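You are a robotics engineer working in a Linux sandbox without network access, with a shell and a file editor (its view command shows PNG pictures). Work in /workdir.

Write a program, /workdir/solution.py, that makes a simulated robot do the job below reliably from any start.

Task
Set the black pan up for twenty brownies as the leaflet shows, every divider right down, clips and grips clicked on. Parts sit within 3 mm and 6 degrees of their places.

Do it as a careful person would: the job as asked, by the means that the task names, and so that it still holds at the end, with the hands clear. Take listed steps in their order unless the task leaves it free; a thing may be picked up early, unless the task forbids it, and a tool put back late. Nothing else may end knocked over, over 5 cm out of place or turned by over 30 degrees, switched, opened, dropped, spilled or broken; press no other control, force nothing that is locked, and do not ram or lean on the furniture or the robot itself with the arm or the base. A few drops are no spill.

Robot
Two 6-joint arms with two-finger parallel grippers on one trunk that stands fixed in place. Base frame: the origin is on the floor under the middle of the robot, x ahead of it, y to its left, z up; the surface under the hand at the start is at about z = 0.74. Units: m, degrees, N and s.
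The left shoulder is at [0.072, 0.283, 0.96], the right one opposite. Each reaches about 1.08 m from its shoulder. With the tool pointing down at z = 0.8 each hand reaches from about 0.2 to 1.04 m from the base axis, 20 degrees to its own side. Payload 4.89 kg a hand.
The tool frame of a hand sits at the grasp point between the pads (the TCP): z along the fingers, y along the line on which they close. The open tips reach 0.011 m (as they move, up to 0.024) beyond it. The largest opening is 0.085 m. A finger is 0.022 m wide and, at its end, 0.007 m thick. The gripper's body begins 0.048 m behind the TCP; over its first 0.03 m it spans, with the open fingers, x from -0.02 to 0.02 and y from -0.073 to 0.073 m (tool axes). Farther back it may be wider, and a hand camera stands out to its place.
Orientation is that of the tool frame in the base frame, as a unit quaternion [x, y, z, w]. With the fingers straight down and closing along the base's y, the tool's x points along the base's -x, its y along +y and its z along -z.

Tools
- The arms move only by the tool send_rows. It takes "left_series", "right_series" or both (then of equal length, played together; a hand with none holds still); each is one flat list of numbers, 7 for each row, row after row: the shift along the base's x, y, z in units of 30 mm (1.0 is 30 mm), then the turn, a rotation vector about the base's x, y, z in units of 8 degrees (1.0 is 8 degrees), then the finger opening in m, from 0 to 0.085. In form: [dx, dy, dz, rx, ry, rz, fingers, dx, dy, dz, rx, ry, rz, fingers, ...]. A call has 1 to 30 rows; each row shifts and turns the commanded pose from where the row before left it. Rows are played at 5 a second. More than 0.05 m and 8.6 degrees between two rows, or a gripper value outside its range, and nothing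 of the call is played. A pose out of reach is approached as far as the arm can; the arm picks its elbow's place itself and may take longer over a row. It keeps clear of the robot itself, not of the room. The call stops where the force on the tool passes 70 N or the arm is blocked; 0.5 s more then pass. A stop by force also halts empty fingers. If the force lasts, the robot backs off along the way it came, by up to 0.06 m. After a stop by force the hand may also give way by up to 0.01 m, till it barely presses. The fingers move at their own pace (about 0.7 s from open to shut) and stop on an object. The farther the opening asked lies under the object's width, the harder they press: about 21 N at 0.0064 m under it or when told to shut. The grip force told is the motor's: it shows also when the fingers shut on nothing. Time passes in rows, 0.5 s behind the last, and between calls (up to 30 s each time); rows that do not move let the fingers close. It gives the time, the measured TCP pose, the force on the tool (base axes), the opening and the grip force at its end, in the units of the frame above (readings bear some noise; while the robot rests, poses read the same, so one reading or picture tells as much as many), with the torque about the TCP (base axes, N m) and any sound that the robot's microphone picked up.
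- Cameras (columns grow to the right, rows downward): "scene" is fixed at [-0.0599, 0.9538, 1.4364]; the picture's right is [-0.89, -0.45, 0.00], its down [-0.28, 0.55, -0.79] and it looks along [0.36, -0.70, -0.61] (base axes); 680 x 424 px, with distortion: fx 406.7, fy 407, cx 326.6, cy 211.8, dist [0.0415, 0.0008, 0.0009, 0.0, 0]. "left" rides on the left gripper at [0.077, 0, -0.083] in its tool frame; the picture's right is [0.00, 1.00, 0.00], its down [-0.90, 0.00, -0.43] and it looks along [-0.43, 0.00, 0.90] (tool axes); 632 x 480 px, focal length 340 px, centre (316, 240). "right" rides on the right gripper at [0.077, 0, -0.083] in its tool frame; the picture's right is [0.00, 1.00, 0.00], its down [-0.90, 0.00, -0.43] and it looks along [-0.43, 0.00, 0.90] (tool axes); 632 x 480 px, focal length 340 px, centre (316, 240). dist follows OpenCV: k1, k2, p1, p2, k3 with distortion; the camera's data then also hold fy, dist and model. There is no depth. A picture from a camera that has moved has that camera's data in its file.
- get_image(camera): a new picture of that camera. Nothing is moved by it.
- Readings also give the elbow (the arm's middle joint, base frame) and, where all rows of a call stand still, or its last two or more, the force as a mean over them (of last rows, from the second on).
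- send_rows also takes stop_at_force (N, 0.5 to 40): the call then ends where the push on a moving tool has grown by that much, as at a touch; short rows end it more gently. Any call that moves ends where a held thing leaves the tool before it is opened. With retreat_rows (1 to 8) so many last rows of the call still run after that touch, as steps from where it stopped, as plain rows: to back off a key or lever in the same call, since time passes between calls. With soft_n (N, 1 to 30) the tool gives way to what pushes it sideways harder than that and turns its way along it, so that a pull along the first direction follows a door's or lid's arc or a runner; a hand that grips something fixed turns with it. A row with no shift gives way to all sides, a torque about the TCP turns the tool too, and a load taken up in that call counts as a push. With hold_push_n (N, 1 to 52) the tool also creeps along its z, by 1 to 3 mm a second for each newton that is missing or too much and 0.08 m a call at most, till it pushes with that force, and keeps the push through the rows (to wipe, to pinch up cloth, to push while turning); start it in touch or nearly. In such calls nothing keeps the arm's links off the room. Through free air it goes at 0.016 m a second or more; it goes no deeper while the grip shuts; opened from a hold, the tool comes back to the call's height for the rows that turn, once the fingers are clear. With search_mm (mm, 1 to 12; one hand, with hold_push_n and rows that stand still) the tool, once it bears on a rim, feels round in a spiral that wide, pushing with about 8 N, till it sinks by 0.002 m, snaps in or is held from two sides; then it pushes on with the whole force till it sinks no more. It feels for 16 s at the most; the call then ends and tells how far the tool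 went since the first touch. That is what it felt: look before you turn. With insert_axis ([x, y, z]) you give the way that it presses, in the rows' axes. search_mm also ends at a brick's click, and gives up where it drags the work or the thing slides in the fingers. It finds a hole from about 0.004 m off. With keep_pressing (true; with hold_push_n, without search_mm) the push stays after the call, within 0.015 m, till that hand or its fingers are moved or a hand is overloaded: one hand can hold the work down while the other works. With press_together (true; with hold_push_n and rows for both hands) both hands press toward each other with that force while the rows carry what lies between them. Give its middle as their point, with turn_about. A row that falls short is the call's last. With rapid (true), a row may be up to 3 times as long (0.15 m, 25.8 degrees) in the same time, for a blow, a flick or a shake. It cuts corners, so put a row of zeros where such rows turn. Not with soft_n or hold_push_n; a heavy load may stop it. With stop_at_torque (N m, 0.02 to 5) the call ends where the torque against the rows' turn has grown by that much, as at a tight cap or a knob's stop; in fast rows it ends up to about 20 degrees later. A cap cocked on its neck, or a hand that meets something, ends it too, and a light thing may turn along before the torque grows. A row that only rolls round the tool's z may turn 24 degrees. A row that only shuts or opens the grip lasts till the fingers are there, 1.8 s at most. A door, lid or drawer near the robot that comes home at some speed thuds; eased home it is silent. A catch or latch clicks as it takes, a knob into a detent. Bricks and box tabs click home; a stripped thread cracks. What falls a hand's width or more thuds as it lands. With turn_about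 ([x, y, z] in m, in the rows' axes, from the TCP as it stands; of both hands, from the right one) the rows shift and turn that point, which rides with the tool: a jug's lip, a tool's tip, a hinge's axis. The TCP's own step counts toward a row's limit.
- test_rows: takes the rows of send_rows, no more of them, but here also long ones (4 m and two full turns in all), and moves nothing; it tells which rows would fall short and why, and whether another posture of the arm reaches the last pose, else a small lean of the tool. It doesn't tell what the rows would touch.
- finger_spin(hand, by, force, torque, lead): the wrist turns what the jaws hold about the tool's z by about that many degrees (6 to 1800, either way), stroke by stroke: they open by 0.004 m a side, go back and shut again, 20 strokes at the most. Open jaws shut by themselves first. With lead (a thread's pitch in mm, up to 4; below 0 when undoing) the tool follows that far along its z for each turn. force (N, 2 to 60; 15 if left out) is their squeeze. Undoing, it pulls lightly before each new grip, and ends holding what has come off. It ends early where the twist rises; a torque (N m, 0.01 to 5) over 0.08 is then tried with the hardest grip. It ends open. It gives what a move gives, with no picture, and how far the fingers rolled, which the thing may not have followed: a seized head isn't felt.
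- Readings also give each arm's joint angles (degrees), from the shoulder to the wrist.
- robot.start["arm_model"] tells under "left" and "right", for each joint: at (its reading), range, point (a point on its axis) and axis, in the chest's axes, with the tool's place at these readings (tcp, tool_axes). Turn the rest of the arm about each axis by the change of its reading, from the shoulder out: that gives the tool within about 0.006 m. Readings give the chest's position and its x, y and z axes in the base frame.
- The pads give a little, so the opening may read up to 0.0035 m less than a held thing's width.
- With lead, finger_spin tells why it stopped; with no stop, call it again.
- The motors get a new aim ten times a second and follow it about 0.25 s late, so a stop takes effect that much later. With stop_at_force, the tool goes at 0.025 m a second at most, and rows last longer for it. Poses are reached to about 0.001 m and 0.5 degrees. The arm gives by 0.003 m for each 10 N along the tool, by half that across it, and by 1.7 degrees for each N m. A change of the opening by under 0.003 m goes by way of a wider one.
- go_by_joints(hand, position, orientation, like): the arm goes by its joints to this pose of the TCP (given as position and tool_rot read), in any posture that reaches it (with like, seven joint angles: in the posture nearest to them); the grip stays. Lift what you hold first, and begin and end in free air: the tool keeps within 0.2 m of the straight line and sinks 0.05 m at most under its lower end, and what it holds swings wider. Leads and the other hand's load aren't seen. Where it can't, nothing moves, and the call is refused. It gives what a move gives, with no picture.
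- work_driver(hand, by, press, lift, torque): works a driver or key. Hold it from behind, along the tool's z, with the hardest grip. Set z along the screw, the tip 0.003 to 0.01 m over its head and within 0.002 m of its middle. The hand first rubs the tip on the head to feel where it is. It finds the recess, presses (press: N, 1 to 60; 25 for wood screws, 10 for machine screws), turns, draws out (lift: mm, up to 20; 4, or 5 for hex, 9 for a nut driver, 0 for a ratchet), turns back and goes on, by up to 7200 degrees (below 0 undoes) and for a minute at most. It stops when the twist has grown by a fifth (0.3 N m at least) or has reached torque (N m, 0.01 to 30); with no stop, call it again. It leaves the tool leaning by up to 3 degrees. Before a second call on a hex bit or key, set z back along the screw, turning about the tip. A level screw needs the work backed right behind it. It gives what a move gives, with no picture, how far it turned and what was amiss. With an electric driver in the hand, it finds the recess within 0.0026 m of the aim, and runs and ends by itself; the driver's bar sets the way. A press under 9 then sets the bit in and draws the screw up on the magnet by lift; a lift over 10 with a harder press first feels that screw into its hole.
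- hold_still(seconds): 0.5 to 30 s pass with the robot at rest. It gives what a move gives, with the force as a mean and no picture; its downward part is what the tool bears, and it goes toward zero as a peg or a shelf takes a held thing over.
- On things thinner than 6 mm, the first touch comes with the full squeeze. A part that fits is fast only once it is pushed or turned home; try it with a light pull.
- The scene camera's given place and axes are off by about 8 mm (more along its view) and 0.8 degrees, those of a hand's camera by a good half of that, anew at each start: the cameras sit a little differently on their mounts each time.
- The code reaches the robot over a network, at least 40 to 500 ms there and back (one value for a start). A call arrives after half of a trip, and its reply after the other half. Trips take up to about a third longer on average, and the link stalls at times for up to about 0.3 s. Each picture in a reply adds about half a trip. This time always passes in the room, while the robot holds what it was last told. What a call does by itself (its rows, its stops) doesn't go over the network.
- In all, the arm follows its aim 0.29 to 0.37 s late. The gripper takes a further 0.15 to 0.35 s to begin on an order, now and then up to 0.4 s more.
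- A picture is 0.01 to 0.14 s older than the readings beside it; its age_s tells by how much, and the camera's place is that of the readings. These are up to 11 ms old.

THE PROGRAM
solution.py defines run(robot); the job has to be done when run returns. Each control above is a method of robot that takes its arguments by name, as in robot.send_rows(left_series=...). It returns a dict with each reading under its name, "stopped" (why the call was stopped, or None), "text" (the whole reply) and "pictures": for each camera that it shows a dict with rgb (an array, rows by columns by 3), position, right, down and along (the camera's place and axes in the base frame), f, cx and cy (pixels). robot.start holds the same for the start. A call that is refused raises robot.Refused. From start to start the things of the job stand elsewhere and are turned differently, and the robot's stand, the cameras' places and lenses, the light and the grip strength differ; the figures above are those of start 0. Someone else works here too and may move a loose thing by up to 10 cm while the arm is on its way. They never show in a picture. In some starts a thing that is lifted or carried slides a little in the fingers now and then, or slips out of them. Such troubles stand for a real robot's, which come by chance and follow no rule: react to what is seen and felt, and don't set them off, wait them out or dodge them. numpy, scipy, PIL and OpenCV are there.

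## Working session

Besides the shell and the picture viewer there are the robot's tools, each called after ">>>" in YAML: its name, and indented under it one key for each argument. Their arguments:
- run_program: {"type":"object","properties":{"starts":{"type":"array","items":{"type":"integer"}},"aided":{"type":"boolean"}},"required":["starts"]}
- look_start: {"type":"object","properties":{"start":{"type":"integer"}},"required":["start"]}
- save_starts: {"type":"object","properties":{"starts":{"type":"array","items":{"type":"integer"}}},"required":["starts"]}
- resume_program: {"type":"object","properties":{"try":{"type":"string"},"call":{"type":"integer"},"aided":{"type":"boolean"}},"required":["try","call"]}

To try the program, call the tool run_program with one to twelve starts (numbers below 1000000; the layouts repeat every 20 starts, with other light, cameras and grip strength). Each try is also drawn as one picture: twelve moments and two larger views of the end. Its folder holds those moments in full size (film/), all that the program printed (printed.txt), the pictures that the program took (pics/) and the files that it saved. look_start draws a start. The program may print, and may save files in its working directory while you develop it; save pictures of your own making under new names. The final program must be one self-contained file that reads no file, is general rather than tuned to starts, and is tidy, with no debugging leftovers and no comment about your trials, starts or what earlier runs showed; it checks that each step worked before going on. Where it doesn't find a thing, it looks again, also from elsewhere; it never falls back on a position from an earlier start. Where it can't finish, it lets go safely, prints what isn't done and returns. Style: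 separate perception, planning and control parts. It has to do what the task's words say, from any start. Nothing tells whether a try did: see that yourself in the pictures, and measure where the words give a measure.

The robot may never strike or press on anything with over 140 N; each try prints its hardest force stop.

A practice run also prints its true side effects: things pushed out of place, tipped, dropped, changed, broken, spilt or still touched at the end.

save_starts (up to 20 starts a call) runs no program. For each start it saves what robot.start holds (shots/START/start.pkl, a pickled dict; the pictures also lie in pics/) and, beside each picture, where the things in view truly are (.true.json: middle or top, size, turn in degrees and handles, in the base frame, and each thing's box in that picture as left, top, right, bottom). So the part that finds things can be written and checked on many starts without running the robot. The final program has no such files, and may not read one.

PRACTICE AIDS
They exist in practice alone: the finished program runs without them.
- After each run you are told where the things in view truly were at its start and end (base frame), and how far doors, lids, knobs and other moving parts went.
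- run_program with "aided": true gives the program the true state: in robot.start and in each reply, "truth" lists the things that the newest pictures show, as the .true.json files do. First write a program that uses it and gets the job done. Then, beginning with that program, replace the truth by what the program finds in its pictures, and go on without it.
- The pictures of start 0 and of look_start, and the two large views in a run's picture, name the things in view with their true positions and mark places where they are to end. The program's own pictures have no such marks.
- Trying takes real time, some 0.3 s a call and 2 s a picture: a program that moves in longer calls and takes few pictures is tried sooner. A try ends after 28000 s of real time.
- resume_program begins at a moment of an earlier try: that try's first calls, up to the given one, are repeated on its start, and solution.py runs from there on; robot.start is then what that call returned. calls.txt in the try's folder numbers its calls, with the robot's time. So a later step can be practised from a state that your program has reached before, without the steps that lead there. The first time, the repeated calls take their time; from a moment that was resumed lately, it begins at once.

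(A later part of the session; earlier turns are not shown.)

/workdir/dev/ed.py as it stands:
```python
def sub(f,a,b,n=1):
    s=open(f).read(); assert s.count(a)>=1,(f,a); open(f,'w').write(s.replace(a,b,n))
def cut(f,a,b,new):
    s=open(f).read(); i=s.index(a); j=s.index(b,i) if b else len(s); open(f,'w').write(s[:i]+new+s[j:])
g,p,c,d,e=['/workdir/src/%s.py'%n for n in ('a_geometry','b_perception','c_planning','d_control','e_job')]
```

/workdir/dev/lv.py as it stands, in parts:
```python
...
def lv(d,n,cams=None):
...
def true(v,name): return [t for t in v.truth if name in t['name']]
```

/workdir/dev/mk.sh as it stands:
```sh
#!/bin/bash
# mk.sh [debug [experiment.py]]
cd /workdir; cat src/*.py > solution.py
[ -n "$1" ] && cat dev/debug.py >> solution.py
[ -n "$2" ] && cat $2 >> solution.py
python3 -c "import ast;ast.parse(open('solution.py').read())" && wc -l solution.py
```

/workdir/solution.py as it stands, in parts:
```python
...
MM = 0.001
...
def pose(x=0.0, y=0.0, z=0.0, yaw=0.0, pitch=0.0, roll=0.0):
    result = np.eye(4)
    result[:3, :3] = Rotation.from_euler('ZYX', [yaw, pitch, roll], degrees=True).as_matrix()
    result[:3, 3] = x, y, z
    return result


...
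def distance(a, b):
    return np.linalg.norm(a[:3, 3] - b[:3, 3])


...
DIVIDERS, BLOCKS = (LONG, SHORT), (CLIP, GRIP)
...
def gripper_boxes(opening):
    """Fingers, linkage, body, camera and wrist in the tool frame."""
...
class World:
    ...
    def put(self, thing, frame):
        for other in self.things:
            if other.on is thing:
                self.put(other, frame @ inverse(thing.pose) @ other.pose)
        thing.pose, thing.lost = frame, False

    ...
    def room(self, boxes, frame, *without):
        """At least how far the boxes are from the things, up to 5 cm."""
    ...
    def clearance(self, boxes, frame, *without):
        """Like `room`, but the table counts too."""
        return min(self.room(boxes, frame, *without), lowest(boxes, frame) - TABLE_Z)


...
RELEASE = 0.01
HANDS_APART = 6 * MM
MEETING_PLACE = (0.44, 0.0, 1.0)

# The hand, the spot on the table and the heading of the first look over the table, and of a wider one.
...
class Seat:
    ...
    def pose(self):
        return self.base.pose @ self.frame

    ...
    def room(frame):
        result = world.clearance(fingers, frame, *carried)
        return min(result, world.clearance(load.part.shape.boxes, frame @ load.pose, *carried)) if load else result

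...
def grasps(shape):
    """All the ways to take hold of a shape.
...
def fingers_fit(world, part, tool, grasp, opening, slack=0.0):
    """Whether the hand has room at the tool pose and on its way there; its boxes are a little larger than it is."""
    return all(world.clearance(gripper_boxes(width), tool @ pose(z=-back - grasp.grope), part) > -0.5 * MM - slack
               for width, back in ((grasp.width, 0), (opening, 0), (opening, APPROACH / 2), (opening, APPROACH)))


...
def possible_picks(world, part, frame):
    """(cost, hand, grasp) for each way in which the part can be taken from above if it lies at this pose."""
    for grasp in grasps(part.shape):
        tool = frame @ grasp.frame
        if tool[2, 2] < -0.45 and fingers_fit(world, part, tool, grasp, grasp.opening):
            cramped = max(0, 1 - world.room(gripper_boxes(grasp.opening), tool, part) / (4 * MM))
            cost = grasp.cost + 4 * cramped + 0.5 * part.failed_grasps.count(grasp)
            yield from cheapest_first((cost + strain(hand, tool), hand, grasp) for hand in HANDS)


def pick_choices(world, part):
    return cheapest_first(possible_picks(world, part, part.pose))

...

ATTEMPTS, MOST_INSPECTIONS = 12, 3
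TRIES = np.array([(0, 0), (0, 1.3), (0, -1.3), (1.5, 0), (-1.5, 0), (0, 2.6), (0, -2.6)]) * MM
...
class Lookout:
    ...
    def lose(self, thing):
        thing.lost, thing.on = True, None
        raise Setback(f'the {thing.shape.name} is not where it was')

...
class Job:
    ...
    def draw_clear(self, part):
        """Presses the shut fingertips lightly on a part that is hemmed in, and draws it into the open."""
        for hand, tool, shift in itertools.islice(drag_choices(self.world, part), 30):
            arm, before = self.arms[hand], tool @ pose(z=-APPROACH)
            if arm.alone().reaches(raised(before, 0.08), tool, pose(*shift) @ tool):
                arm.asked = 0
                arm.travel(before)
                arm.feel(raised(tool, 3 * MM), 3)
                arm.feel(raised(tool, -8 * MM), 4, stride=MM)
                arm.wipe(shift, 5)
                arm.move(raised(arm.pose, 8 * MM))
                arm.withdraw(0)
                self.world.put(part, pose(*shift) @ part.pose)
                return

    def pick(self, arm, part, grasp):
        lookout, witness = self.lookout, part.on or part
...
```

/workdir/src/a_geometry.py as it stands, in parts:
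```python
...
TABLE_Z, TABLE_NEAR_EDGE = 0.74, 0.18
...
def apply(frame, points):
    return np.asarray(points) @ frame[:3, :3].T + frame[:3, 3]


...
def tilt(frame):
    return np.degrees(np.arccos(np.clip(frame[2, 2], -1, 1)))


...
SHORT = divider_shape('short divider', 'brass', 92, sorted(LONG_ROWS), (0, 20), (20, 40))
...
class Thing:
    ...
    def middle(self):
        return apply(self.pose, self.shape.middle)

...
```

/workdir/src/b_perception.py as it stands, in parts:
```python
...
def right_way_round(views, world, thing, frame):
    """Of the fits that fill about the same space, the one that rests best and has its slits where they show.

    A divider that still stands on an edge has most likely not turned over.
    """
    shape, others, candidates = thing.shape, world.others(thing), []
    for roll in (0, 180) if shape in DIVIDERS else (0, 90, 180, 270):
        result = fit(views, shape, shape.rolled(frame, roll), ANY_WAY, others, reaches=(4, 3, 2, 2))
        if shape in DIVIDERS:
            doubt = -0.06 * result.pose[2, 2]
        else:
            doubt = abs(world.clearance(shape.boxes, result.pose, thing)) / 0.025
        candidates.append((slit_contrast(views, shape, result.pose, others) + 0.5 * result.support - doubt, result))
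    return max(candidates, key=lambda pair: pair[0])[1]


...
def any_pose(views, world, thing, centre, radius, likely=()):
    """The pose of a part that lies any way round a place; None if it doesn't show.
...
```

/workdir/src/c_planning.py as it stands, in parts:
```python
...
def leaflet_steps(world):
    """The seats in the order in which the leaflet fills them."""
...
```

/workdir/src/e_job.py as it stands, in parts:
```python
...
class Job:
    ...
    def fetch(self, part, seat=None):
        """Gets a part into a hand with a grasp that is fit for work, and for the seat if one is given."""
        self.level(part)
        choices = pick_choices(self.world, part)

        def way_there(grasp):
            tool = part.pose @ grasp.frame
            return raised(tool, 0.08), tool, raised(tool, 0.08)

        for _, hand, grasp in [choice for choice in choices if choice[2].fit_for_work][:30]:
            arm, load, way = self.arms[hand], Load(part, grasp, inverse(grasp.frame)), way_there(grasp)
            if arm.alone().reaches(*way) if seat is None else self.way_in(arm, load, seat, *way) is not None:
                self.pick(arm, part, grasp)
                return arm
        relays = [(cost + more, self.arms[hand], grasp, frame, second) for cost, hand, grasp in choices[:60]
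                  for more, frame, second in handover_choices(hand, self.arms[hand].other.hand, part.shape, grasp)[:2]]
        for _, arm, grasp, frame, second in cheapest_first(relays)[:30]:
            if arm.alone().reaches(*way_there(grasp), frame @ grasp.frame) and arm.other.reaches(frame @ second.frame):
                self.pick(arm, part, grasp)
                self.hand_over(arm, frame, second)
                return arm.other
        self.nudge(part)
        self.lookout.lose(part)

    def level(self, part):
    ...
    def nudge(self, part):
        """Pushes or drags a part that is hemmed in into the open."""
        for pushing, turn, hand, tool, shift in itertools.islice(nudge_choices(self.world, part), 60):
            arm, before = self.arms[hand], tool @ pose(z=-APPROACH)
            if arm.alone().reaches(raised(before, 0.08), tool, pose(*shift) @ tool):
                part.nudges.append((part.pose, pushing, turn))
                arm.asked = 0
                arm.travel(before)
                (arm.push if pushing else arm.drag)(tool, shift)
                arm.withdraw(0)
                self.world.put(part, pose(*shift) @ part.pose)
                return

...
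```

```bash
cd /workdir; cp -r src dev/src_055; python3 - <<'EOF'
exec(open('/workdir/dev/ed.py').read())
sub(c, '''    """(cost, hand, grasp) for each way in which the part can be taken from above if it lies at this pose."""
    for grasp in grasps(part.shape):
        tool = frame @ grasp.frame
        if tool[2, 2] < -0.45 and fingers_fit(world, part, tool, grasp, grasp.opening):
            cramped = max(0, 1 - world.room(gripper_boxes(grasp.opening), tool, part) / (4 * MM))
            cost = grasp.cost + 4 * cramped + 0.5 * part.failed_grasps.count(grasp)
''', '''    """(cost, hand, grasp) for each way in which the part can be taken from above if it lies at this pose.

    A spot where the fingers keep missing it is left out.
    """
    for grasp in grasps(part.shape):
        tool = frame @ grasp.frame
        misses = sum(distance(failed.frame, grasp.frame) < 2 * MM for failed in part.failed_grasps)
        if misses < MOST_MISSES and tool[2, 2] < -0.45 and fingers_fit(world, part, tool, grasp, grasp.opening):
            cramped = max(0, 1 - world.room(gripper_boxes(grasp.opening), tool, part) / (4 * MM))
            cost = grasp.cost + 4 * cramped + 0.5 * misses
''')
sub(c, "HANDS_APART = 6 * MM\n", "HANDS_APART = 6 * MM\nMOST_MISSES = 2\n")
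sub(e, '''        self.nudge(part)
        self.lookout.lose(part)
''', '''        if not self.nudge(part):
            part.failed_grasps.clear()
        self.lookout.lose(part)
''')
sub(e, '''        """Pushes or drags a part that is hemmed in into the open."""''', '''        """Pushes or drags a part that is hemmed in into the open; tells whether there was a way to."""''')
sub(e, '''                self.world.put(part, pose(*shift) @ part.pose)
                return
''', '''                self.world.put(part, pose(*shift) @ part.pose)
                return True
        return False
''')
sub(e, "ATTEMPTS, MOST_INSPECTIONS = 12, 3", "ATTEMPTS, MOST_INSPECTIONS = 16, 3")
sub(p, '''        if shape in DIVIDERS:
            doubt = -0.06 * result.pose[2, 2]
        else:
            doubt = abs(world.clearance(shape.boxes, result.pose, thing)) / 0.025
''', '''        clearance = world.clearance(shape.boxes, result.pose, thing)
        if shape in DIVIDERS:
            doubt = max(0, -clearance - 5 * MM) / 0.025 - 0.06 * result.pose[2, 2]
        else:
            doubt = abs(clearance) / 0.025
''')
EOF
diff -r dev/src_055 src; cat dev/lv.py; dev/mk.sh; python3 -m pyflakes solution.py 2>&1 | head; awk 'length>120' solution.py; grep -n "spot short" runs/055_start722/log.txt | cut -c1-220
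```

```text
diff -r dev/src_055/b_perception.py src/b_perception.py
411a412
>         clearance = world.clearance(shape.boxes, result.pose, thing)
413c414
<             doubt = -0.06 * result.pose[2, 2]
---
>             doubt = max(0, -clearance - 5 * MM) / 0.025 - 0.06 * result.pose[2, 2]
415c416
<             doubt = abs(world.clearance(shape.boxes, result.pose, thing)) / 0.025
---
>             doubt = abs(clearance) / 0.025
diff -r dev/src_055/c_planning.py src/c_planning.py
15a16
> MOST_MISSES = 2
243c244,247
<     """(cost, hand, grasp) for each way in which the part can be taken from above if it lies at this pose."""
---
>     """(cost, hand, grasp) for each way in which the part can be taken from above if it lies at this pose.
> 
>     A spot where the fingers keep missing it is left out.
>     """
246c250,251
<         if tool[2, 2] < -0.45 and fingers_fit(world, part, tool, grasp, grasp.opening):
---
>         misses = sum(distance(failed.frame, grasp.frame) < 2 * MM for failed in part.failed_grasps)
>         if misses < MOST_MISSES and tool[2, 2] < -0.45 and fingers_fit(world, part, tool, grasp, grasp.opening):
248c253
<             cost = grasp.cost + 4 * cramped + 0.5 * part.failed_grasps.count(grasp)
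---
>             cost = grasp.cost + 4 * cramped + 0.5 * misses
diff -r dev/src_055/e_job.py src/e_job.py
7c7
< ATTEMPTS, MOST_INSPECTIONS = 12, 3
---
> ATTEMPTS, MOST_INSPECTIONS = 16, 3
231c231,232
<         self.nudge(part)
---
>         if not self.nudge(part):
>             part.failed_grasps.clear()
245c246
<         """Pushes or drags a part that is hemmed in into the open."""
---
>         """Pushes or drags a part that is hemmed in into the open; tells whether there was a way to."""
255c256,257
<                 return
---
>                 return True
>         return False
# load views saved by the harness
import pickle,glob,time,sys,os
for f in ('a_geometry','b_perception','c_planning'): exec(open('/workdir/src/%s.py'%f).read())
np.set_printoptions(precision=2,suppress=True,linewidth=200)
SH={s.name:s for s in globals().values() if isinstance(s,Shape)}
def lv(d,n,cams=None):
    d=d if d.startswith('/') else '/workdir/runs/'+d
    p=pickle.load(open('%s/%03d.pkl'%(d,n),'rb')); rgb=cv2.imread('%s/%03d.png'%(d,n))[...,::-1]
    cam=(cams or {}).get(p['hand'])
    if cam is None:
        cam=Camera(); cam.mount,cam.white=p['mount'],p['white']
        if cams is not None: cams[p['hand']]=cam
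    v=View(cam,dict(p['pic'],rgb=rgb),p['tcp'],p['opening'],p['other']); v.raw=rgb; v.truth=p['truth']; v.hand=p['hand']; v.name='%s/%d'%(d.split('/')[-1],n)
    w=World()
    for t,(name,fr,lost,on) in zip(w.things,p['world']): t.pose,t.lost,t.on=fr,lost,(None if on is None else w.things[on])
    v.world=w; return v
def draw(v,items,z=1,gam=0.8,others=()):
    im=cv2.resize((255*(v.raw[...,::-1]/255.)**gam).astype(np.uint8),None,fx=z,fy=z,interpolation=cv2.INTER_CUBIC)
    for shape,T in items:
        _,px,n=contour(v,shape,T,others)
        for q in px: cv2.circle(im,tuple(((q+0.5)*z*16-8).astype(int)),10,(255,0,255),-1,cv2.LINE_AA,4)
    im=im[::-1,::-1].copy(); cv2.putText(im,v.name,(200,14),0,0.5,(255,0,0),1); return im
def sheet(ims,cols,name='/workdir/dev/v.png'):
    H=max(i.shape[0] for i in ims); W=max(i.shape[1] for i in ims)
    ims=[cv2.copyMakeBorder(i,0,H-i.shape[0]+2,0,W-i.shape[1]+2,0) for i in ims]
    while len(ims)%cols: ims.append(ims[0]*0)
    cv2.imwrite(name,np.vstack([np.hstack(ims[i:i+cols]) for i in range(0,len(ims),cols)]))
def true(v,name): return [t for t in v.truth if name in t['name']]
1889 solution.py
python3.13: No module named pyflakes
208: 554.0   spot short divider True 0.95/650 0.95/717 err [ 0.1 -0.1  1.1] yaw 0.3 tilt 179.7/0 7s pics [49, 50, 51, 52, 53, 54] index 9 (0.12, True) [461.1  80.9 771.1]
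239: 657.8   spot short divider True 1.00/1016 1.00/1015 err [ 0.4 -0.2  0.6] yaw -0.4 tilt 102.3/102 10s pics [58, 59, 60, 61, 62, 63] index 9 (0.12, True) [490.4 -95.2 745.6]
260: 713.0   spot short divider True 1.00/857 1.00/857 err [-0.4 -0.5  0.8] yaw 0.2 tilt 96.5/96 7s pics [65, 66, 67, 68, 69] index 9 (0.12, True) [490.6 -97.5 745.8]
312: 861.7   spot short divider True 0.93/667 0.92/668 err [-0.1 -0.1 -0. ] yaw -1.3 tilt 0.0/0 7s pics [77, 78, 79, 80, 81, 82] index 8 (0.12, True) [464.9 126.9 770. ]
344: 926.4   spot short divider True 0.97/731 0.97/733 err [ 0.1 -0.1  1.2] yaw 0.5 tilt 1.0/0 7s pics [87, 88, 89, 90, 91, 92] index 7 (0.12, True) [ 401.1 -198.1  769.2]
```

```bash
cd /workdir; cat > dev/t40.py <<'EOF'
exec(open('/workdir/dev/lv.py').read())
cams={}
vs=[lv('055_start722',n,cams) for n in range(49,55)]
w=vs[-1].world; th=w.things[9]
seats=[s.pose for s in leaflet_steps(w) if s.shape is SHORT]
f=any_pose(vs,w,th,np.r_[th.middle[:2],TABLE_Z+0.025],0.12,seats)
print(tilt(f), apply(f,SHORT.middle)*1000, [(t['centre'],t['tilt']) for t in true(vs[-1],'short')])
EOF
python3 dev/t40.py
```

```text
0.0006721921007483405 [460.54  81.39 770.  ] [([0.34, -0.173, 0.768], 0), ([0.461, 0.081, 0.77], 0), ([0.403, -0.194, 0.768], 0), ([0.434, -0.206, 0.768], 0)]
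```

>>> run_program:
  starts: [800,801,802,803,804,805,806,807,808,809]

```text
start 800: the program ran to its end; ended at 1505 s after 1233 calls; force stops 0; side effects: dp long0 on the floor; picture: runs/056_start800/film.png
truly, at the start (base frame, m): square-cornered baking pan middle [0.481, 0.126, 0.768], turned -94.0 degrees; lifting insert middle [0.419, 0.584, 0.78], turned 31.0 degrees; long divider middle [0.437, -0.198, 0.768], turned -77.0 degrees; long divider middle [0.469, -0.19, 0.768], turned -77.0 degrees; long divider middle [0.501, -0.183, 0.768], turned -77.0 degrees; short divider middle [0.309, -0.229, 0.768], turned -77.0 degrees; short divider middle [0.341, -0.221, 0.768], turned -77.0 degrees; short divider middle [0.373, -0.213, 0.768], turned -77.0 degrees; short divider middle [0.405, -0.206, 0.768], turned -77.0 degrees; rim clip middle [0.288, 0.225, 0.748], turned -68.0 degrees; handle grip middle [0.318, 0.314, 0.749], turned 180.0 degrees; rim clip middle [0.316, 0.146, 0.748], turned -156.0 degrees; handle grip middle [0.307, -0.037, 0.749], turned -134.0 degrees; leaflet middle [0.736, 0.079, 0.873], turned -92.0 degrees; strip holder middle [0.405, -0.206, 0.751], turned -77.0 degrees
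truly, at the end (base frame, m): square-cornered baking pan middle [0.481, 0.126, 0.768], turned -94.0 degrees; lifting insert middle [0.48, 0.124, 0.787], turned -94.0 degrees; long divider middle [0.128, -0.962, 0.001], turned -73.0 degrees; long divider middle [0.48, 0.124, 0.77], turned -94.0 degrees; long divider middle [0.526, 0.122, 0.77], turned -94.0 degrees; short divider middle [0.316, -0.225, 0.768], turned -77.0 degrees; short divider middle [0.348, -0.217, 0.768], turned -77.0 degrees; short divider middle [0.38, -0.21, 0.768], turned -77.0 degrees; short divider middle [0.413, -0.202, 0.768], turned -77.0 degrees; rim clip middle [0.288, 0.225, 0.748], turned -68.0 degrees; handle grip middle [0.318, 0.314, 0.749], turned 180.0 degrees; rim clip middle [0.316, 0.146, 0.748], turned -156.0 degrees; handle grip middle [0.307, -0.037, 0.749], turned -134.0 degrees
Setback: the long divider does not go in
Setback: the long divider slipped out of the fingers
Setback: the long divider is not where it was
Setback: the long divider is not where it was
Setback: the long divider is not where it was
Setback: the long divider is not where it was
Setback: the long divider is nowhere to be seen
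Setback: the long divider is not where it was
Setback: the long divider is not where it was
Setback: the long divider is not where it was
Setback: the long divider is not where it was
Setback: the long divider is nowhere to be seen
Setback: the long divider is not where it was
Setback: the long divider is not where it was
Setback: the long divider is not where it was
Setback: the long divider is not where it was
Not done: long divider, short divider, short divider, short divider, short divider, rim clip, rim clip, handle grip, handle grip

start 801: the program ran to its end; ended at 724 s after 452 calls; force stops 0; side effects: none; picture: runs/056_start801/film.png
truly, at the start (base frame, m): square-cornered baking pan middle [0.466, 0.176, 0.768], turned -94.0 degrees; lifting insert middle [0.488, 0.582, 0.78], turned -36.0 degrees; long divider middle [0.533, -0.164, 0.768], turned -107.0 degrees; long divider middle [0.565, -0.174, 0.768], turned -107.0 degrees; long divider middle [0.596, -0.183, 0.768], turned -107.0 degrees; short divider middle [0.407, -0.126, 0.768], turned -107.0 degrees; short divider middle [0.438, -0.136, 0.768], turned -107.0 degrees; short divider middle [0.47, -0.145, 0.768], turned -107.0 degrees; short divider middle [0.502, -0.155, 0.768], turned -107.0 degrees; rim clip middle [0.271, 0.245, 0.748], turned -180.0 degrees; handle grip middle [0.286, 0.324, 0.749], turned -151.0 degrees; rim clip middle [0.224, 0.107, 0.748], turned 126.0 degrees; handle grip middle [0.253, 0.009, 0.749], turned 92.0 degrees; leaflet middle [0.734, 0.206, 0.873], turned -87.0 degrees; strip holder middle [0.502, -0.155, 0.751], turned -107.0 degrees
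truly, at the end (base frame, m): square-cornered baking pan middle [0.466, 0.176, 0.768], turned -94.0 degrees; lifting insert middle [0.466, 0.175, 0.787], turned -94.0 degrees; long divider middle [0.42, 0.179, 0.77], turned -94.0 degrees; long divider middle [0.467, 0.176, 0.77], turned -94.0 degrees; long divider middle [0.512, 0.172, 0.77], turned -94.0 degrees; short divider middle [0.461, 0.106, 0.77], turned 176.0 degrees; short divider middle [0.465, 0.152, 0.77], turned 176.0 degrees; short divider middle [0.468, 0.198, 0.77], turned 176.0 degrees; short divider middle [0.472, 0.245, 0.77], turned 176.0 degrees; rim clip middle [0.371, 0.183, 0.799], turned -94.0 degrees; handle grip middle [0.478, 0.328, 0.797], turned -94.0 degrees; rim clip middle [0.562, 0.168, 0.799], turned 85.0 degrees; handle grip middle [0.455, 0.024, 0.797], turned 86.0 degrees
Setback: the rim clip is not where it was
The pan is set up.

start 802: the program ran to its end; ended at 597 s after 422 calls; force stops 0; side effects: none; picture: runs/056_start802/film.png
truly, at the start (base frame, m): square-cornered baking pan middle [0.467, 0.15, 0.768], turned -95.0 degrees; lifting insert middle [0.464, 0.493, 0.78], turned 80.0 degrees; long divider middle [0.465, -0.218, 0.768], turned -111.0 degrees; long divider middle [0.495, -0.23, 0.768], turned -111.0 degrees; long divider middle [0.526, -0.242, 0.768], turned -111.0 degrees; short divider middle [0.341, -0.171, 0.768], turned -111.0 degrees; short divider middle [0.372, -0.183, 0.768], turned -111.0 degrees; short divider middle [0.403, -0.194, 0.768], turned -111.0 degrees; short divider middle [0.434, -0.206, 0.768], turned -111.0 degrees; rim clip middle [0.263, 0.217, 0.748], turned -179.0 degrees; handle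 grip middle [0.29, 0.354, 0.749], turned -16.0 degrees; rim clip middle [0.245, 0.165, 0.748], turned -18.0 degrees; handle grip middle [0.259, 0.043, 0.749], turned 160.0 degrees; strip holder middle [0.434, -0.206, 0.751], turned -111.0 degrees; leaflet middle [0.732, 0.064, 0.873], turned -82.0 degrees
truly, at the end (base frame, m): square-cornered baking pan middle [0.467, 0.15, 0.768], turned -95.0 degrees; lifting insert middle [0.467, 0.15, 0.787], turned 85.0 degrees; long divider middle [0.421, 0.154, 0.77], turned -95.0 degrees; long divider middle [0.467, 0.15, 0.77], turned -95.0 degrees; long divider middle [0.512, 0.145, 0.77], turned -95.0 degrees; short divider middle [0.465, 0.127, 0.77], turned 175.0 degrees; short divider middle [0.46, 0.081, 0.77], turned 175.0 degrees; short divider middle [0.469, 0.173, 0.77], turned 175.0 degrees; short divider middle [0.473, 0.218, 0.77], turned 175.0 degrees; rim clip middle [0.371, 0.159, 0.799], turned 84.0 degrees; handle grip middle [0.481, 0.302, 0.797], turned -95.0 degrees; rim clip middle [0.562, 0.141, 0.799], turned -95.0 degrees; handle grip middle [0.453, -0.002, 0.797], turned -95.0 degrees
The pan is set up.

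start 803: the program ran to its end; ended at 969 s after 571 calls; force stops 0; side effects: none; picture: runs/056_start803/film.png
truly, at the start (base frame, m): square-cornered baking pan middle [0.543, 0.162, 0.768], turned -89.0 degrees; lifting insert middle [0.505, 0.515, 0.78], turned 34.0 degrees; long divider middle [0.426, -0.18, 0.768], turned -71.0 degrees; long divider middle [0.457, -0.169, 0.768], turned -71.0 degrees; long divider middle [0.488, -0.158, 0.768], turned -71.0 degrees; short divider middle [0.301, -0.222, 0.768], turned -71.0 degrees; short divider middle [0.332, -0.211, 0.768], turned -71.0 degrees; short divider middle [0.363, -0.201, 0.768], turned -71.0 degrees; short divider middle [0.395, -0.19, 0.768], turned -71.0 degrees; rim clip middle [0.399, 0.113, 0.748], turned 57.0 degrees; handle grip middle [0.318, 0.319, 0.749], turned 88.0 degrees; rim clip middle [0.28, 0.165, 0.748], turned -81.0 degrees; handle grip middle [0.354, -0.008, 0.749], turned -79.0 degrees; leaflet middle [0.803, 0.127, 0.873], turned -90.0 degrees; strip holder middle [0.395, -0.19, 0.751], turned -71.0 degrees
truly, at the end (base frame, m): square-cornered baking pan middle [0.543, 0.162, 0.768], turned -89.0 degrees; lifting insert middle [0.543, 0.162, 0.787], turned 91.0 degrees; long divider middle [0.589, 0.163, 0.77], turned -89.0 degrees; long divider middle [0.543, 0.162, 0.77], turned -89.0 degrees; long divider middle [0.497, 0.161, 0.77], turned -89.0 degrees; short divider middle [0.542, 0.231, 0.77], turned 1.0 degrees; short divider middle [0.543, 0.185, 0.77], turned 1.0 degrees; short divider middle [0.543, 0.139, 0.77], turned 0.0 degrees; short divider middle [0.544, 0.093, 0.77], turned 1.0 degrees; rim clip middle [0.447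, 0.16, 0.799], turned 91.0 degrees; handle grip middle [0.541, 0.314, 0.797], turned 91.0 degrees; rim clip middle [0.639, 0.163, 0.799], turned -89.0 degrees; handle grip middle [0.544, 0.009, 0.797], turned -89.0 degrees
Setback: the insert is not where it was
Setback: the short divider slipped out of the fingers
Setback: the short divider slipped out of the fingers
The pan is set up.

start 804: the program ran to its end; ended at 754 s after 432 calls; force stops 0; side effects: none; picture: runs/056_start804/film.png
truly, at the start (base frame, m): square-cornered baking pan middle [0.59, 0.146, 0.768], turned -95.0 degrees; lifting insert middle [0.577, 0.445, 0.78], turned 173.0 degrees; long divider middle [0.588, -0.231, 0.768], turned -102.0 degrees; long divider middle [0.621, -0.238, 0.768], turned -102.0 degrees; long divider middle [0.653, -0.245, 0.768], turned -102.0 degrees; short divider middle [0.459, -0.202, 0.768], turned -102.0 degrees; short divider middle [0.492, -0.209, 0.768], turned -102.0 degrees; short divider middle [0.524, -0.216, 0.768], turned -102.0 degrees; short divider middle [0.556, -0.224, 0.768], turned -102.0 degrees; rim clip middle [0.368, 0.081, 0.748], turned -2.0 degrees; handle grip middle [0.348, 0.307, 0.749], turned -86.0 degrees; rim clip middle [0.422, -0.005, 0.748], turned -112.0 degrees; handle grip middle [0.355, -0.078, 0.749], turned 10.0 degrees; strip holder middle [0.556, -0.224, 0.751], turned -102.0 degrees; leaflet middle [0.848, 0.118, 0.873], turned -90.0 degrees
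truly, at the end (base frame, m): square-cornered baking pan middle [0.589, 0.146, 0.768], turned -95.0 degrees; lifting insert middle [0.59, 0.146, 0.787], turned 85.0 degrees; long divider middle [0.544, 0.15, 0.77], turned -96.0 degrees; long divider middle [0.59, 0.146, 0.77], turned -95.0 degrees; long divider middle [0.636, 0.142, 0.77], turned -95.0 degrees; short divider middle [0.597, 0.214, 0.77], turned 175.0 degrees; short divider middle [0.588, 0.123, 0.77], turned 175.0 degrees; short divider middle [0.584, 0.078, 0.77], turned 175.0 degrees; short divider middle [0.593, 0.169, 0.77], turned 175.0 degrees; rim clip middle [0.494, 0.155, 0.799], turned -96.0 degrees; handle grip middle [0.603, 0.298, 0.797], turned -96.0 degrees; rim clip middle [0.685, 0.137, 0.799], turned -95.0 degrees; handle grip middle [0.575, -0.006, 0.797], turned -95.0 degrees
The pan is set up.

start 805: the program ran to its end; ended at 739 s after 459 calls; force stops 0; side effects: none; picture: runs/056_start805/film.png
truly, at the start (base frame, m): square-cornered baking pan middle [0.446, 0.125, 0.768], turned -93.0 degrees; lifting insert middle [0.449, 0.552, 0.78], turned 104.0 degrees; long divider middle [0.362, -0.202, 0.768], turned -88.0 degrees; long divider middle [0.395, -0.2, 0.768], turned -88.0 degrees; long divider middle [0.428, -0.199, 0.768], turned -88.0 degrees; short divider middle [0.23, -0.207, 0.768], turned -88.0 degrees; short divider middle [0.263, -0.206, 0.768], turned -88.0 degrees; short divider middle [0.296, -0.204, 0.768], turned -88.0 degrees; short divider middle [0.329, -0.203, 0.768], turned -88.0 degrees; rim clip middle [0.283, 0.193, 0.748], turned -77.0 degrees; handle grip middle [0.371, 0.378, 0.749], turned -101.0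 degrees; rim clip middle [0.274, 0.077, 0.748], turned -139.0 degrees; handle grip middle [0.266, -0.06, 0.749], turned -100.0 degrees; leaflet middle [0.744, 0.053, 0.873], turned -95.0 degrees; strip holder middle [0.329, -0.203, 0.751], turned -88.0 degrees
truly, at the end (base frame, m): square-cornered baking pan middle [0.446, 0.125, 0.768], turned -93.0 degrees; lifting insert middle [0.446, 0.125, 0.787], turned 86.0 degrees; long divider middle [0.491, 0.123, 0.77], turned -94.0 degrees; long divider middle [0.445, 0.125, 0.77], turned -94.0 degrees; long divider middle [0.399, 0.129, 0.77], turned -94.0 degrees; short divider middle [0.45, 0.194, 0.77], turned 176.0 degrees; short divider middle [0.446, 0.148, 0.77], turned 176.0 degrees; short divider middle [0.444, 0.102, 0.77], turned 176.0 degrees; short divider middle [0.441, 0.057, 0.77], turned 176.0 degrees; rim clip middle [0.35, 0.131, 0.799], turned -94.0 degrees; handle grip middle [0.455, 0.278, 0.797], turned -93.0 degrees; rim clip middle [0.542, 0.12, 0.799], turned -93.0 degrees; handle grip middle [0.437, -0.027, 0.797], turned -94.0 degrees
The pan is set up.

start 806: the program ran to its end; ended at 728 s after 481 calls; force stops 0; side effects: none; picture: runs/056_start806/film.png
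truly, at the start (base frame, m): square-cornered baking pan middle [0.551, 0.18, 0.768], turned -87.0 degrees; lifting insert middle [0.511, 0.532, 0.78], turned 73.0 degrees; long divider middle [0.589, -0.156, 0.768], turned -85.0 degrees; long divider middle [0.622, -0.153, 0.768], turned -85.0 degrees; long divider middle [0.654, -0.15, 0.768], turned -85.0 degrees; short divider middle [0.457, -0.168, 0.768], turned -85.0 degrees; short divider middle [0.49, -0.165, 0.768], turned -85.0 degrees; short divider middle [0.523, -0.162, 0.768], turned -85.0 degrees; short divider middle [0.556, -0.159, 0.768], turned -85.0 degrees; rim clip middle [0.359, 0.198, 0.748], turned -157.0 degrees; handle grip middle [0.343, 0.299, 0.749], turned -7.0 degrees; rim clip middle [0.396, 0.026, 0.748], turned 89.0 degrees; handle grip middle [0.32, -0.024, 0.749], turned 7.0 degrees; leaflet middle [0.792, 0.21, 0.873], turned -96.0 degrees; strip holder middle [0.556, -0.159, 0.751], turned -85.0 degrees
truly, at the end (base frame, m): square-cornered baking pan middle [0.55, 0.18, 0.768], turned -87.0 degrees; lifting insert middle [0.551, 0.179, 0.787], turned 93.0 degrees; long divider middle [0.505, 0.176, 0.77], turned -87.0 degrees; long divider middle [0.551, 0.179, 0.77], turned -87.0 degrees; long divider middle [0.597, 0.182, 0.77], turned -87.0 degrees; short divider middle [0.547, 0.248, 0.77], turned -177.0 degrees; short divider middle [0.55, 0.202, 0.77], turned -177.0 degrees; short divider middle [0.552, 0.156, 0.77], turned -177.0 degrees; short divider middle [0.555, 0.11, 0.77], turned -177.0 degrees; rim clip middle [0.454, 0.175, 0.799], turned 93.0 degrees; handle grip middle [0.542, 0.332, 0.797], turned -87.0 degrees; rim clip middle [0.646, 0.185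, 0.799], turned 93.0 degrees; handle grip middle [0.558, 0.028, 0.797], turned -86.0 degrees
Setback: the handle grip slipped out of the fingers
The pan is set up.

start 807: the program ran to its end; ended at 743 s after 476 calls; force stops 0; side effects: none; picture: runs/056_start807/film.png
truly, at the start (base frame, m): square-cornered baking pan middle [0.553, 0.136, 0.768], turned -94.0 degrees; lifting insert middle [0.543, 0.542, 0.78], turned 89.0 degrees; long divider middle [0.623, -0.188, 0.768], turned -84.0 degrees; long divider middle [0.656, -0.184, 0.768], turned -84.0 degrees; long divider middle [0.689, -0.18, 0.768], turned -84.0 degrees; short divider middle [0.492, -0.202, 0.768], turned -84.0 degrees; short divider middle [0.525, -0.199, 0.768], turned -84.0 degrees; short divider middle [0.558, -0.195, 0.768], turned -84.0 degrees; short divider middle [0.59, -0.191, 0.768], turned -84.0 degrees; rim clip middle [0.348, 0.175, 0.748], turned -168.0 degrees; handle grip middle [0.388, 0.307, 0.749], turned -18.0 degrees; rim clip middle [0.345, 0.104, 0.748], turned -57.0 degrees; handle grip middle [0.337, 0.0, 0.749], turned 1.0 degrees; leaflet middle [0.79, 0.207, 0.873], turned -93.0 degrees; strip holder middle [0.59, -0.191, 0.751], turned -84.0 degrees
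truly, at the end (base frame, m): square-cornered baking pan middle [0.553, 0.136, 0.768], turned -94.0 degrees; lifting insert middle [0.553, 0.135, 0.787], turned 86.0 degrees; long divider middle [0.507, 0.139, 0.77], turned -94.0 degrees; long divider middle [0.553, 0.135, 0.77], turned -94.0 degrees; long divider middle [0.599, 0.132, 0.77], turned -94.0 degrees; short divider middle [0.558, 0.204, 0.77], turned 176.0 degrees; short divider middle [0.555, 0.158, 0.77], turned 176.0 degrees; short divider middle [0.551, 0.112, 0.77], turned 176.0 degrees; short divider middle [0.548, 0.066, 0.77], turned 176.0 degrees; rim clip middle [0.457, 0.143, 0.799], turned 86.0 degrees; handle grip middle [0.564, 0.288, 0.797], turned -94.0 degrees; rim clip middle [0.649, 0.129, 0.799], turned -94.0 degrees; handle grip middle [0.542, -0.016, 0.797], turned 86.0 degrees
Setback: the short divider slipped out of the fingers
The pan is set up.

start 808: the program ran to its end; ended at 910 s after 594 calls; force stops 0; side effects: none; picture: runs/056_start808/film.png
truly, at the start (base frame, m): square-cornered baking pan middle [0.475, 0.224, 0.768], turned -81.0 degrees; lifting insert middle [0.429, 0.635, 0.78], turned -123.0 degrees; long divider middle [0.454, -0.115, 0.768], turned -79.0 degrees; long divider middle [0.487, -0.109, 0.768], turned -79.0 degrees; long divider middle [0.519, -0.102, 0.768], turned -79.0 degrees; short divider middle [0.325, -0.141, 0.768], turned -79.0 degrees; short divider middle [0.357, -0.135, 0.768], turned -79.0 degrees; short divider middle [0.39, -0.128, 0.768], turned -79.0 degrees; short divider middle [0.422, -0.122, 0.768], turned -79.0 degrees; rim clip middle [0.259, 0.251, 0.748], turned -120.0 degrees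; handle grip middle [0.277, 0.401, 0.749], turned 65.0 degrees; rim clip middle [0.264, 0.13, 0.748], turned -61.0 degrees; handle grip middle [0.246, 0.047, 0.749], turned 87.0 degrees; strip holder middle [0.422, -0.122, 0.751], turned -79.0 degrees; leaflet middle [0.723, 0.181, 0.873], turned -89.0 degrees
truly, at the end (base frame, m): square-cornered baking pan middle [0.475, 0.224, 0.768], turned -81.0 degrees; lifting insert middle [0.475, 0.224, 0.787], turned -81.0 degrees; long divider middle [0.521, 0.231, 0.77], turned -81.0 degrees; long divider middle [0.43, 0.217, 0.77], turned -81.0 degrees; long divider middle [0.475, 0.224, 0.77], turned -81.0 degrees; short divider middle [0.465, 0.292, 0.77], turned -171.0 degrees; short divider middle [0.472, 0.247, 0.77], turned 9.0 degrees; short divider middle [0.479, 0.201, 0.77], turned 9.0 degrees; short divider middle [0.486, 0.156, 0.77], turned -171.0 degrees; rim clip middle [0.38, 0.21, 0.799], turned -82.0 degrees; handle grip middle [0.452, 0.375, 0.797], turned 98.0 degrees; rim clip middle [0.57, 0.239, 0.799], turned -82.0 degrees; handle grip middle [0.498, 0.074, 0.797], turned 99.0 degrees
Setback: the short divider slipped out of the fingers
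Setback: the short divider slipped out of the fingers
Setback: the rim clip is not where it was
The pan is set up.

start 809: the program ran to its end; ended at 771 s after 521 calls; force stops 0; side effects: none; picture: runs/056_start809/film.png
truly, at the start (base frame, m): square-cornered baking pan middle [0.444, 0.137, 0.768], turned -97.0 degrees; lifting insert middle [0.462, 0.461, 0.78], turned 179.0 degrees; long divider middle [0.526, -0.206, 0.768], turned -84.0 degrees; long divider middle [0.559, -0.203, 0.768], turned -84.0 degrees; long divider middle [0.592, -0.199, 0.768], turned -84.0 degrees; short divider middle [0.395, -0.219, 0.768], turned -84.0 degrees; short divider middle [0.428, -0.216, 0.768], turned -84.0 degrees; short divider middle [0.461, -0.213, 0.768], turned -84.0 degrees; short divider middle [0.493, -0.209, 0.768], turned -84.0 degrees; rim clip middle [0.251, 0.21, 0.748], turned -50.0 degrees; handle grip middle [0.246, 0.302, 0.749], turned -71.0 degrees; rim clip middle [0.232, 0.128, 0.748], turned 178.0 degrees; handle grip middle [0.337, -0.1, 0.749], turned 1.0 degrees; leaflet middle [0.737, 0.163, 0.873], turned -86.0 degrees; strip holder middle [0.493, -0.209, 0.751], turned -84.0 degrees
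truly, at the end (base frame, m): square-cornered baking pan middle [0.443, 0.137, 0.768], turned -98.0 degrees; lifting insert middle [0.443, 0.137, 0.787], turned 82.0 degrees; long divider middle [0.489, 0.131, 0.77], turned -97.0 degrees; long divider middle [0.444, 0.137, 0.77], turned -98.0 degrees; long divider middle [0.398, 0.143, 0.77], turned -98.0 degrees; short divider middle [0.435, 0.069, 0.77], turned 172.0 degrees; short divider middle [0.441, 0.114, 0.77], turned 173.0 degrees; short divider middle [0.446, 0.16, 0.77], turned 173.0 degrees; short divider middle [0.453, 0.206, 0.77], turned 173.0 degrees; rim clip middle [0.348, 0.149, 0.799], turned -97.0 degrees; handle grip middle [0.464, 0.288, 0.797], turned -97.0 degrees; rim clip middle [0.539, 0.124, 0.799], turned 83.0 degrees; handle grip middle [0.423, -0.014, 0.797], turned -98.0 degrees
Setback: the insert slipped out of the fingers
Setback: the short divider slipped out of the fingers
The pan is set up.
```

View /workdir/runs/056_start800/film.png

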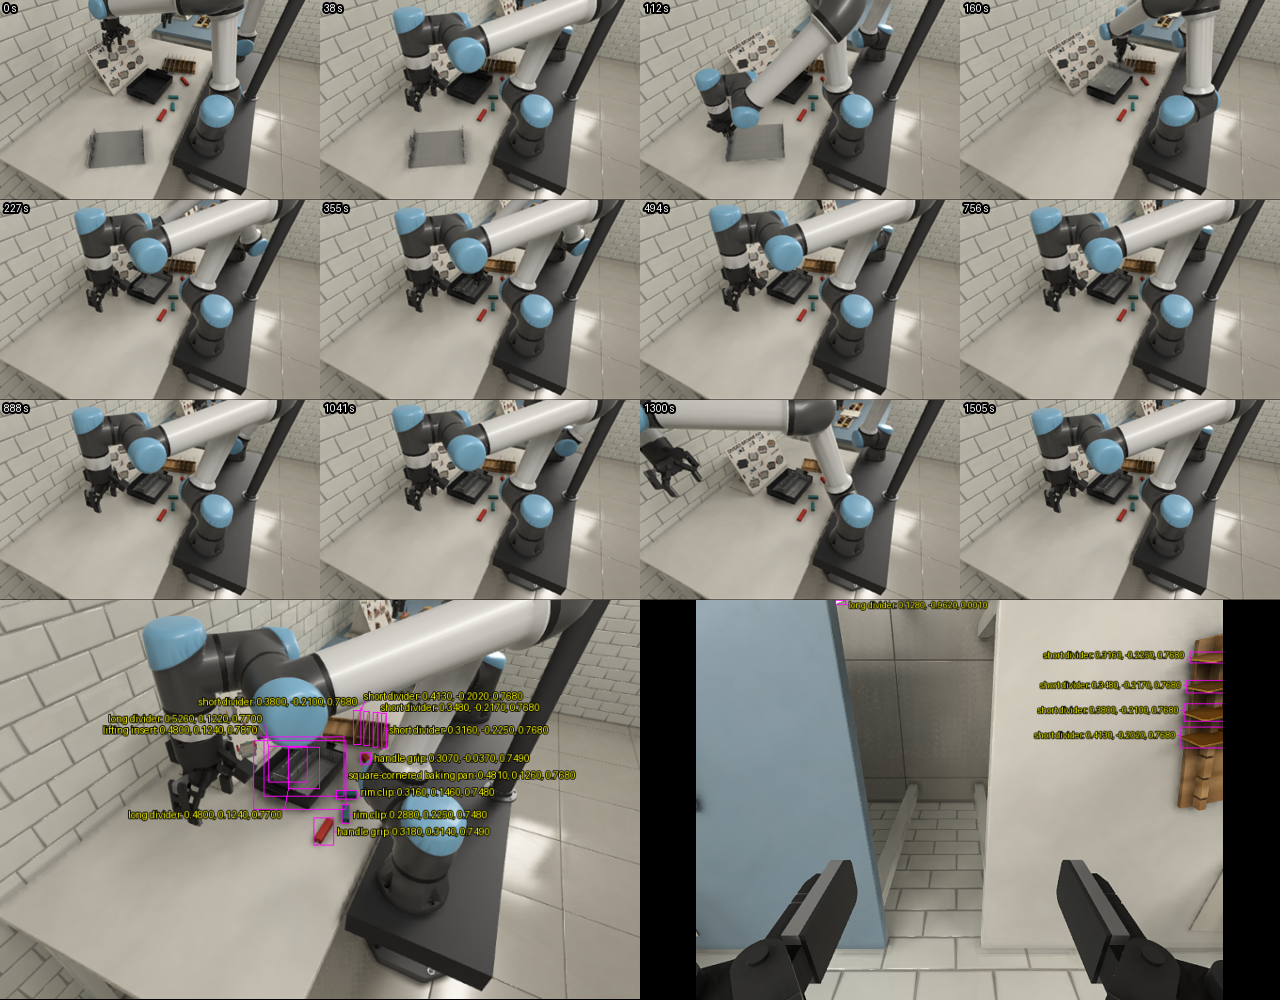

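```bash
cd /workdir; cp solution.py dev/sol_056.py; ls runs/056_start800 runs/056_start800/film; ls runs/056_start800/pics | head -100 | tr '\n' ' '; grep -n get_image runs/056_start800/calls.txt | head -50 | cut -d: -f2 | tr '\n' ';'
```

```text
runs/056_start800:
calls.txt
film
film.png
pics
printed.txt
solution.py

runs/056_start800/film:
00_0s.png
01_38s.png
02_112s.png
03_160s.png
04_227s.png
05_355s.png
06_494s.png
07_756s.png
08_888s.png
09_1041s.png
10_1300s.png
11_1505s.png
000_left.json 000_left.png 000_right.json 000_right.png 000_scene.json 000_scene.png 006_left.json 006_left.png 012_right.json 012_right.png 016_right.json 016_right.png 019_right.json 019_right.png 023_right.json 023_right.png 027_right.json 027_right.png 033_left.json 033_left.png 037_left.json 037_left.png 041_left.json 041_left.png 044_left.json 044_left.png 051_right.json 051_right.png 054_right.json 054_right.png 062_left.json 062_left.png 069_left.json 069_left.png 099_left.json 099_left.png 1012_right.json 1012_right.png 1015_right.json 1015_right.png 1019_right.json 1019_right.png 1022_right.json 1022_right.png 1027_left.json 1027_left.png 1032_right.json 1032_right.png 1035_right.json 1035_right.png 1040_left.json 1040_left.png 1043_left.json 1043_left.png 1049_right.json 1049_right.png 1052_right.json 1052_right.png 1055_right.json 1055_right.png 1058_right.json 1058_right.png 1063_left.json 1063_left.png 1166_right.json 1166_right.png 1169_right.json 1169_right.png 116_left.json 116_left.png 1172_right.json 1172_right.png 1175_right.json 1175_right.png 1180_left.json 1180_left.png 123_right.json 123_right.png 1240_right.json 1240_right.png 1243_right.json 1243_right.png 1246_right.json 1246_right.png 1251_left.json 1251_left.png 1272_right.json 1272_right.png 1275_right.json 1275_right.png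 1278_right.json 1278_right.png 1283_left.json 1283_left.png 132_right.json 132_right.png 140_right.json 140_right.png 157_right.json 157_right.png 5 7.1 s get_image;10 14.6 s get_image;13 21.3 s get_image;16 26.0 s get_image;19 30.5 s get_image;22 33.2 s get_image;27 43.2 s get_image;30 47.7 s get_image;33 52.1 s get_image;36 54.8 s get_image;41 82.4 s get_image;44 86.8 s get_image;50 98.0 s get_image;56 107.2 s get_image;80 158.5 s get_image;94 186.9 s get_image;100 196.2 s get_image;108 207.6 s get_image;115 217.5 s get_image;130 245.7 s get_image;134 250.8 s get_image;141 260.4 s get_image;148 270.1 s get_image;164 300.9 s get_image;168 306.0 s get_image;176 317.0 s get_image;183 327.1 s get_image;229 431.7 s get_image;232 435.2 s get_image;235 439.3 s get_image;238 442.1 s get_image;241 446.0 s get_image;246 462.8 s get_image;261 486.5 s get_image;264 490.3 s get_image;267 494.4 s get_image;270 497.3 s get_image;273 501.2 s get_image;278 527.4 s get_image;283 534.8 s get_image;286 547.0 s get_image;291 554.3 s get_image;294 559.0 s get_image;299 587.0 s get_image;302 590.7 s get_image;305 594.8 s get_image;310 608.1 s get_image;349 641.4 s get_image;352 645.4 s get_image;355 648.5 s get_image;
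```

```bash
cd /workdir; sed -n 176,250p runs/056_start800/calls.txt | tr '\n' ';'; echo; ls runs/056_start800/pics/*.png | sed 's/.*\///' | sort -n | sed -n 20,50p | tr '\n' ' '; cat runs/056_start800/pics/157_right.json; cat dev/mont.py
```

```text
176 317.0 s get_image;177 319.2 s send_rows;178 319.4 s test_rows;179 319.7 s test_rows;180 321.5 s send_rows;181 324.9 s send_rows;182 326.8 s send_rows;183 327.1 s get_image;184 329.1 s send_rows;185 330.4 s send_rows;186 333.2 s send_rows;187 336.0 s send_rows;188 338.1 s send_rows;189 340.3 s send_rows;190 343.2 s send_rows;191 345.1 s send_rows;192 347.9 s send_rows;193 350.4 s send_rows;194 352.4 s send_rows;195 354.6 s send_rows;196 357.4 s send_rows;197 359.3 s send_rows;198 360.6 s send_rows;199 361.9 s send_rows;200 364.8 s send_rows;201 367.7 s send_rows;202 369.8 s send_rows;203 371.9 s send_rows;204 374.8 s send_rows;205 376.7 s send_rows;206 379.7 s send_rows;207 381.2 s send_rows;208 382.9 s send_rows;209 385.8 s send_rows;210 388.1 s send_rows;211 390.1 s send_rows;212 392.3 s send_rows;213 395.2 s send_rows;214 397.1 s send_rows;215 399.9 s send_rows;216 402.7 s send_rows;217 404.8 s send_rows;218 406.9 s send_rows;219 409.8 s send_rows;220 411.7 s send_rows;221 413.9 s send_rows;222 415.0 s send_rows;223 418.4 s send_rows;224 418.7 s test_rows;225 419.9 s send_rows;226 426.6 s send_rows;227 426.8 s test_rows;228 431.5 s send_rows;229 431.7 s get_image;230 432.1 s test_rows;231 434.9 s send_rows;232 435.2 s get_image;233 435.5 s test_rows;234 439.0 s send_rows;235 439.3 s get_image;236 439.6 s test_rows;237 441.9 s send_rows;238 442.1 s get_image;239 442.5 s test_rows;240 445.8 s send_rows;241 446.0 s get_image;242 455.4 s test_rows;243 458.2 s send_rows;244 458.5 s test_rows;245 462.6 s send_rows;246 462.8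 s get_image;247 463.5 s test_rows;248 467.4 s send_rows;249 467.8 s test_rows;250 468.0 s test_rows;
123_right.png 132_right.png 140_right.png 157_right.png 161_right.png 169_right.png 177_right.png 195_right.png 199_right.png 208_right.png 215_right.png 266_right.png 269_right.png 272_right.png 276_right.png 279_right.png 284_left.png 300_right.png 303_right.png 307_right.png 310_right.png 313_right.png 319_left.png 324_right.png 327_right.png 333_left.png 336_left.png 342_right.png 345_right.png 348_right.png 353_left.png {"position": [0.4557, 0.1278, 1.0695], "right": [0.0716, 0.9974, 0.0055], "down": [0.9935, -0.0718, 0.0889], "along": [0.089, -0.0009, -0.996], "f": 339.5, "cx": 316.0, "cy": 240.0, "age_s": 0.043}import cv2,numpy as np,sys
# mont.py dir gamma cols names...
d=sys.argv[1]; gam=float(sys.argv[2]); cols=int(sys.argv[3])
ims=[]
for n in sys.argv[4:]:
    im=cv2.imread(f'{d}/{n}.png')
    if im.shape[1]==632: im=im[::-1,::-1]
    im=cv2.resize((255*(im/255.)**gam).astype(np.uint8),(632,480))
    cv2.putText(im,n,(250,14),0,0.5,(255,0,0),1); ims.append(im)
while len(ims)%cols: ims.append(ims[0]*0)
cv2.imwrite('/workdir/dev/v.png',np.vstack([np.hstack(ims[i:i+cols]) for i in range(0,len(ims),cols)]))
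```

```bash
cd /workdir; python3 dev/mont.py runs/056_start800/pics 0.7 3 199_right 208_right 215_right 266_right 272_right 284_left; dev/mk.sh d
```

```text
1973 solution.py
```

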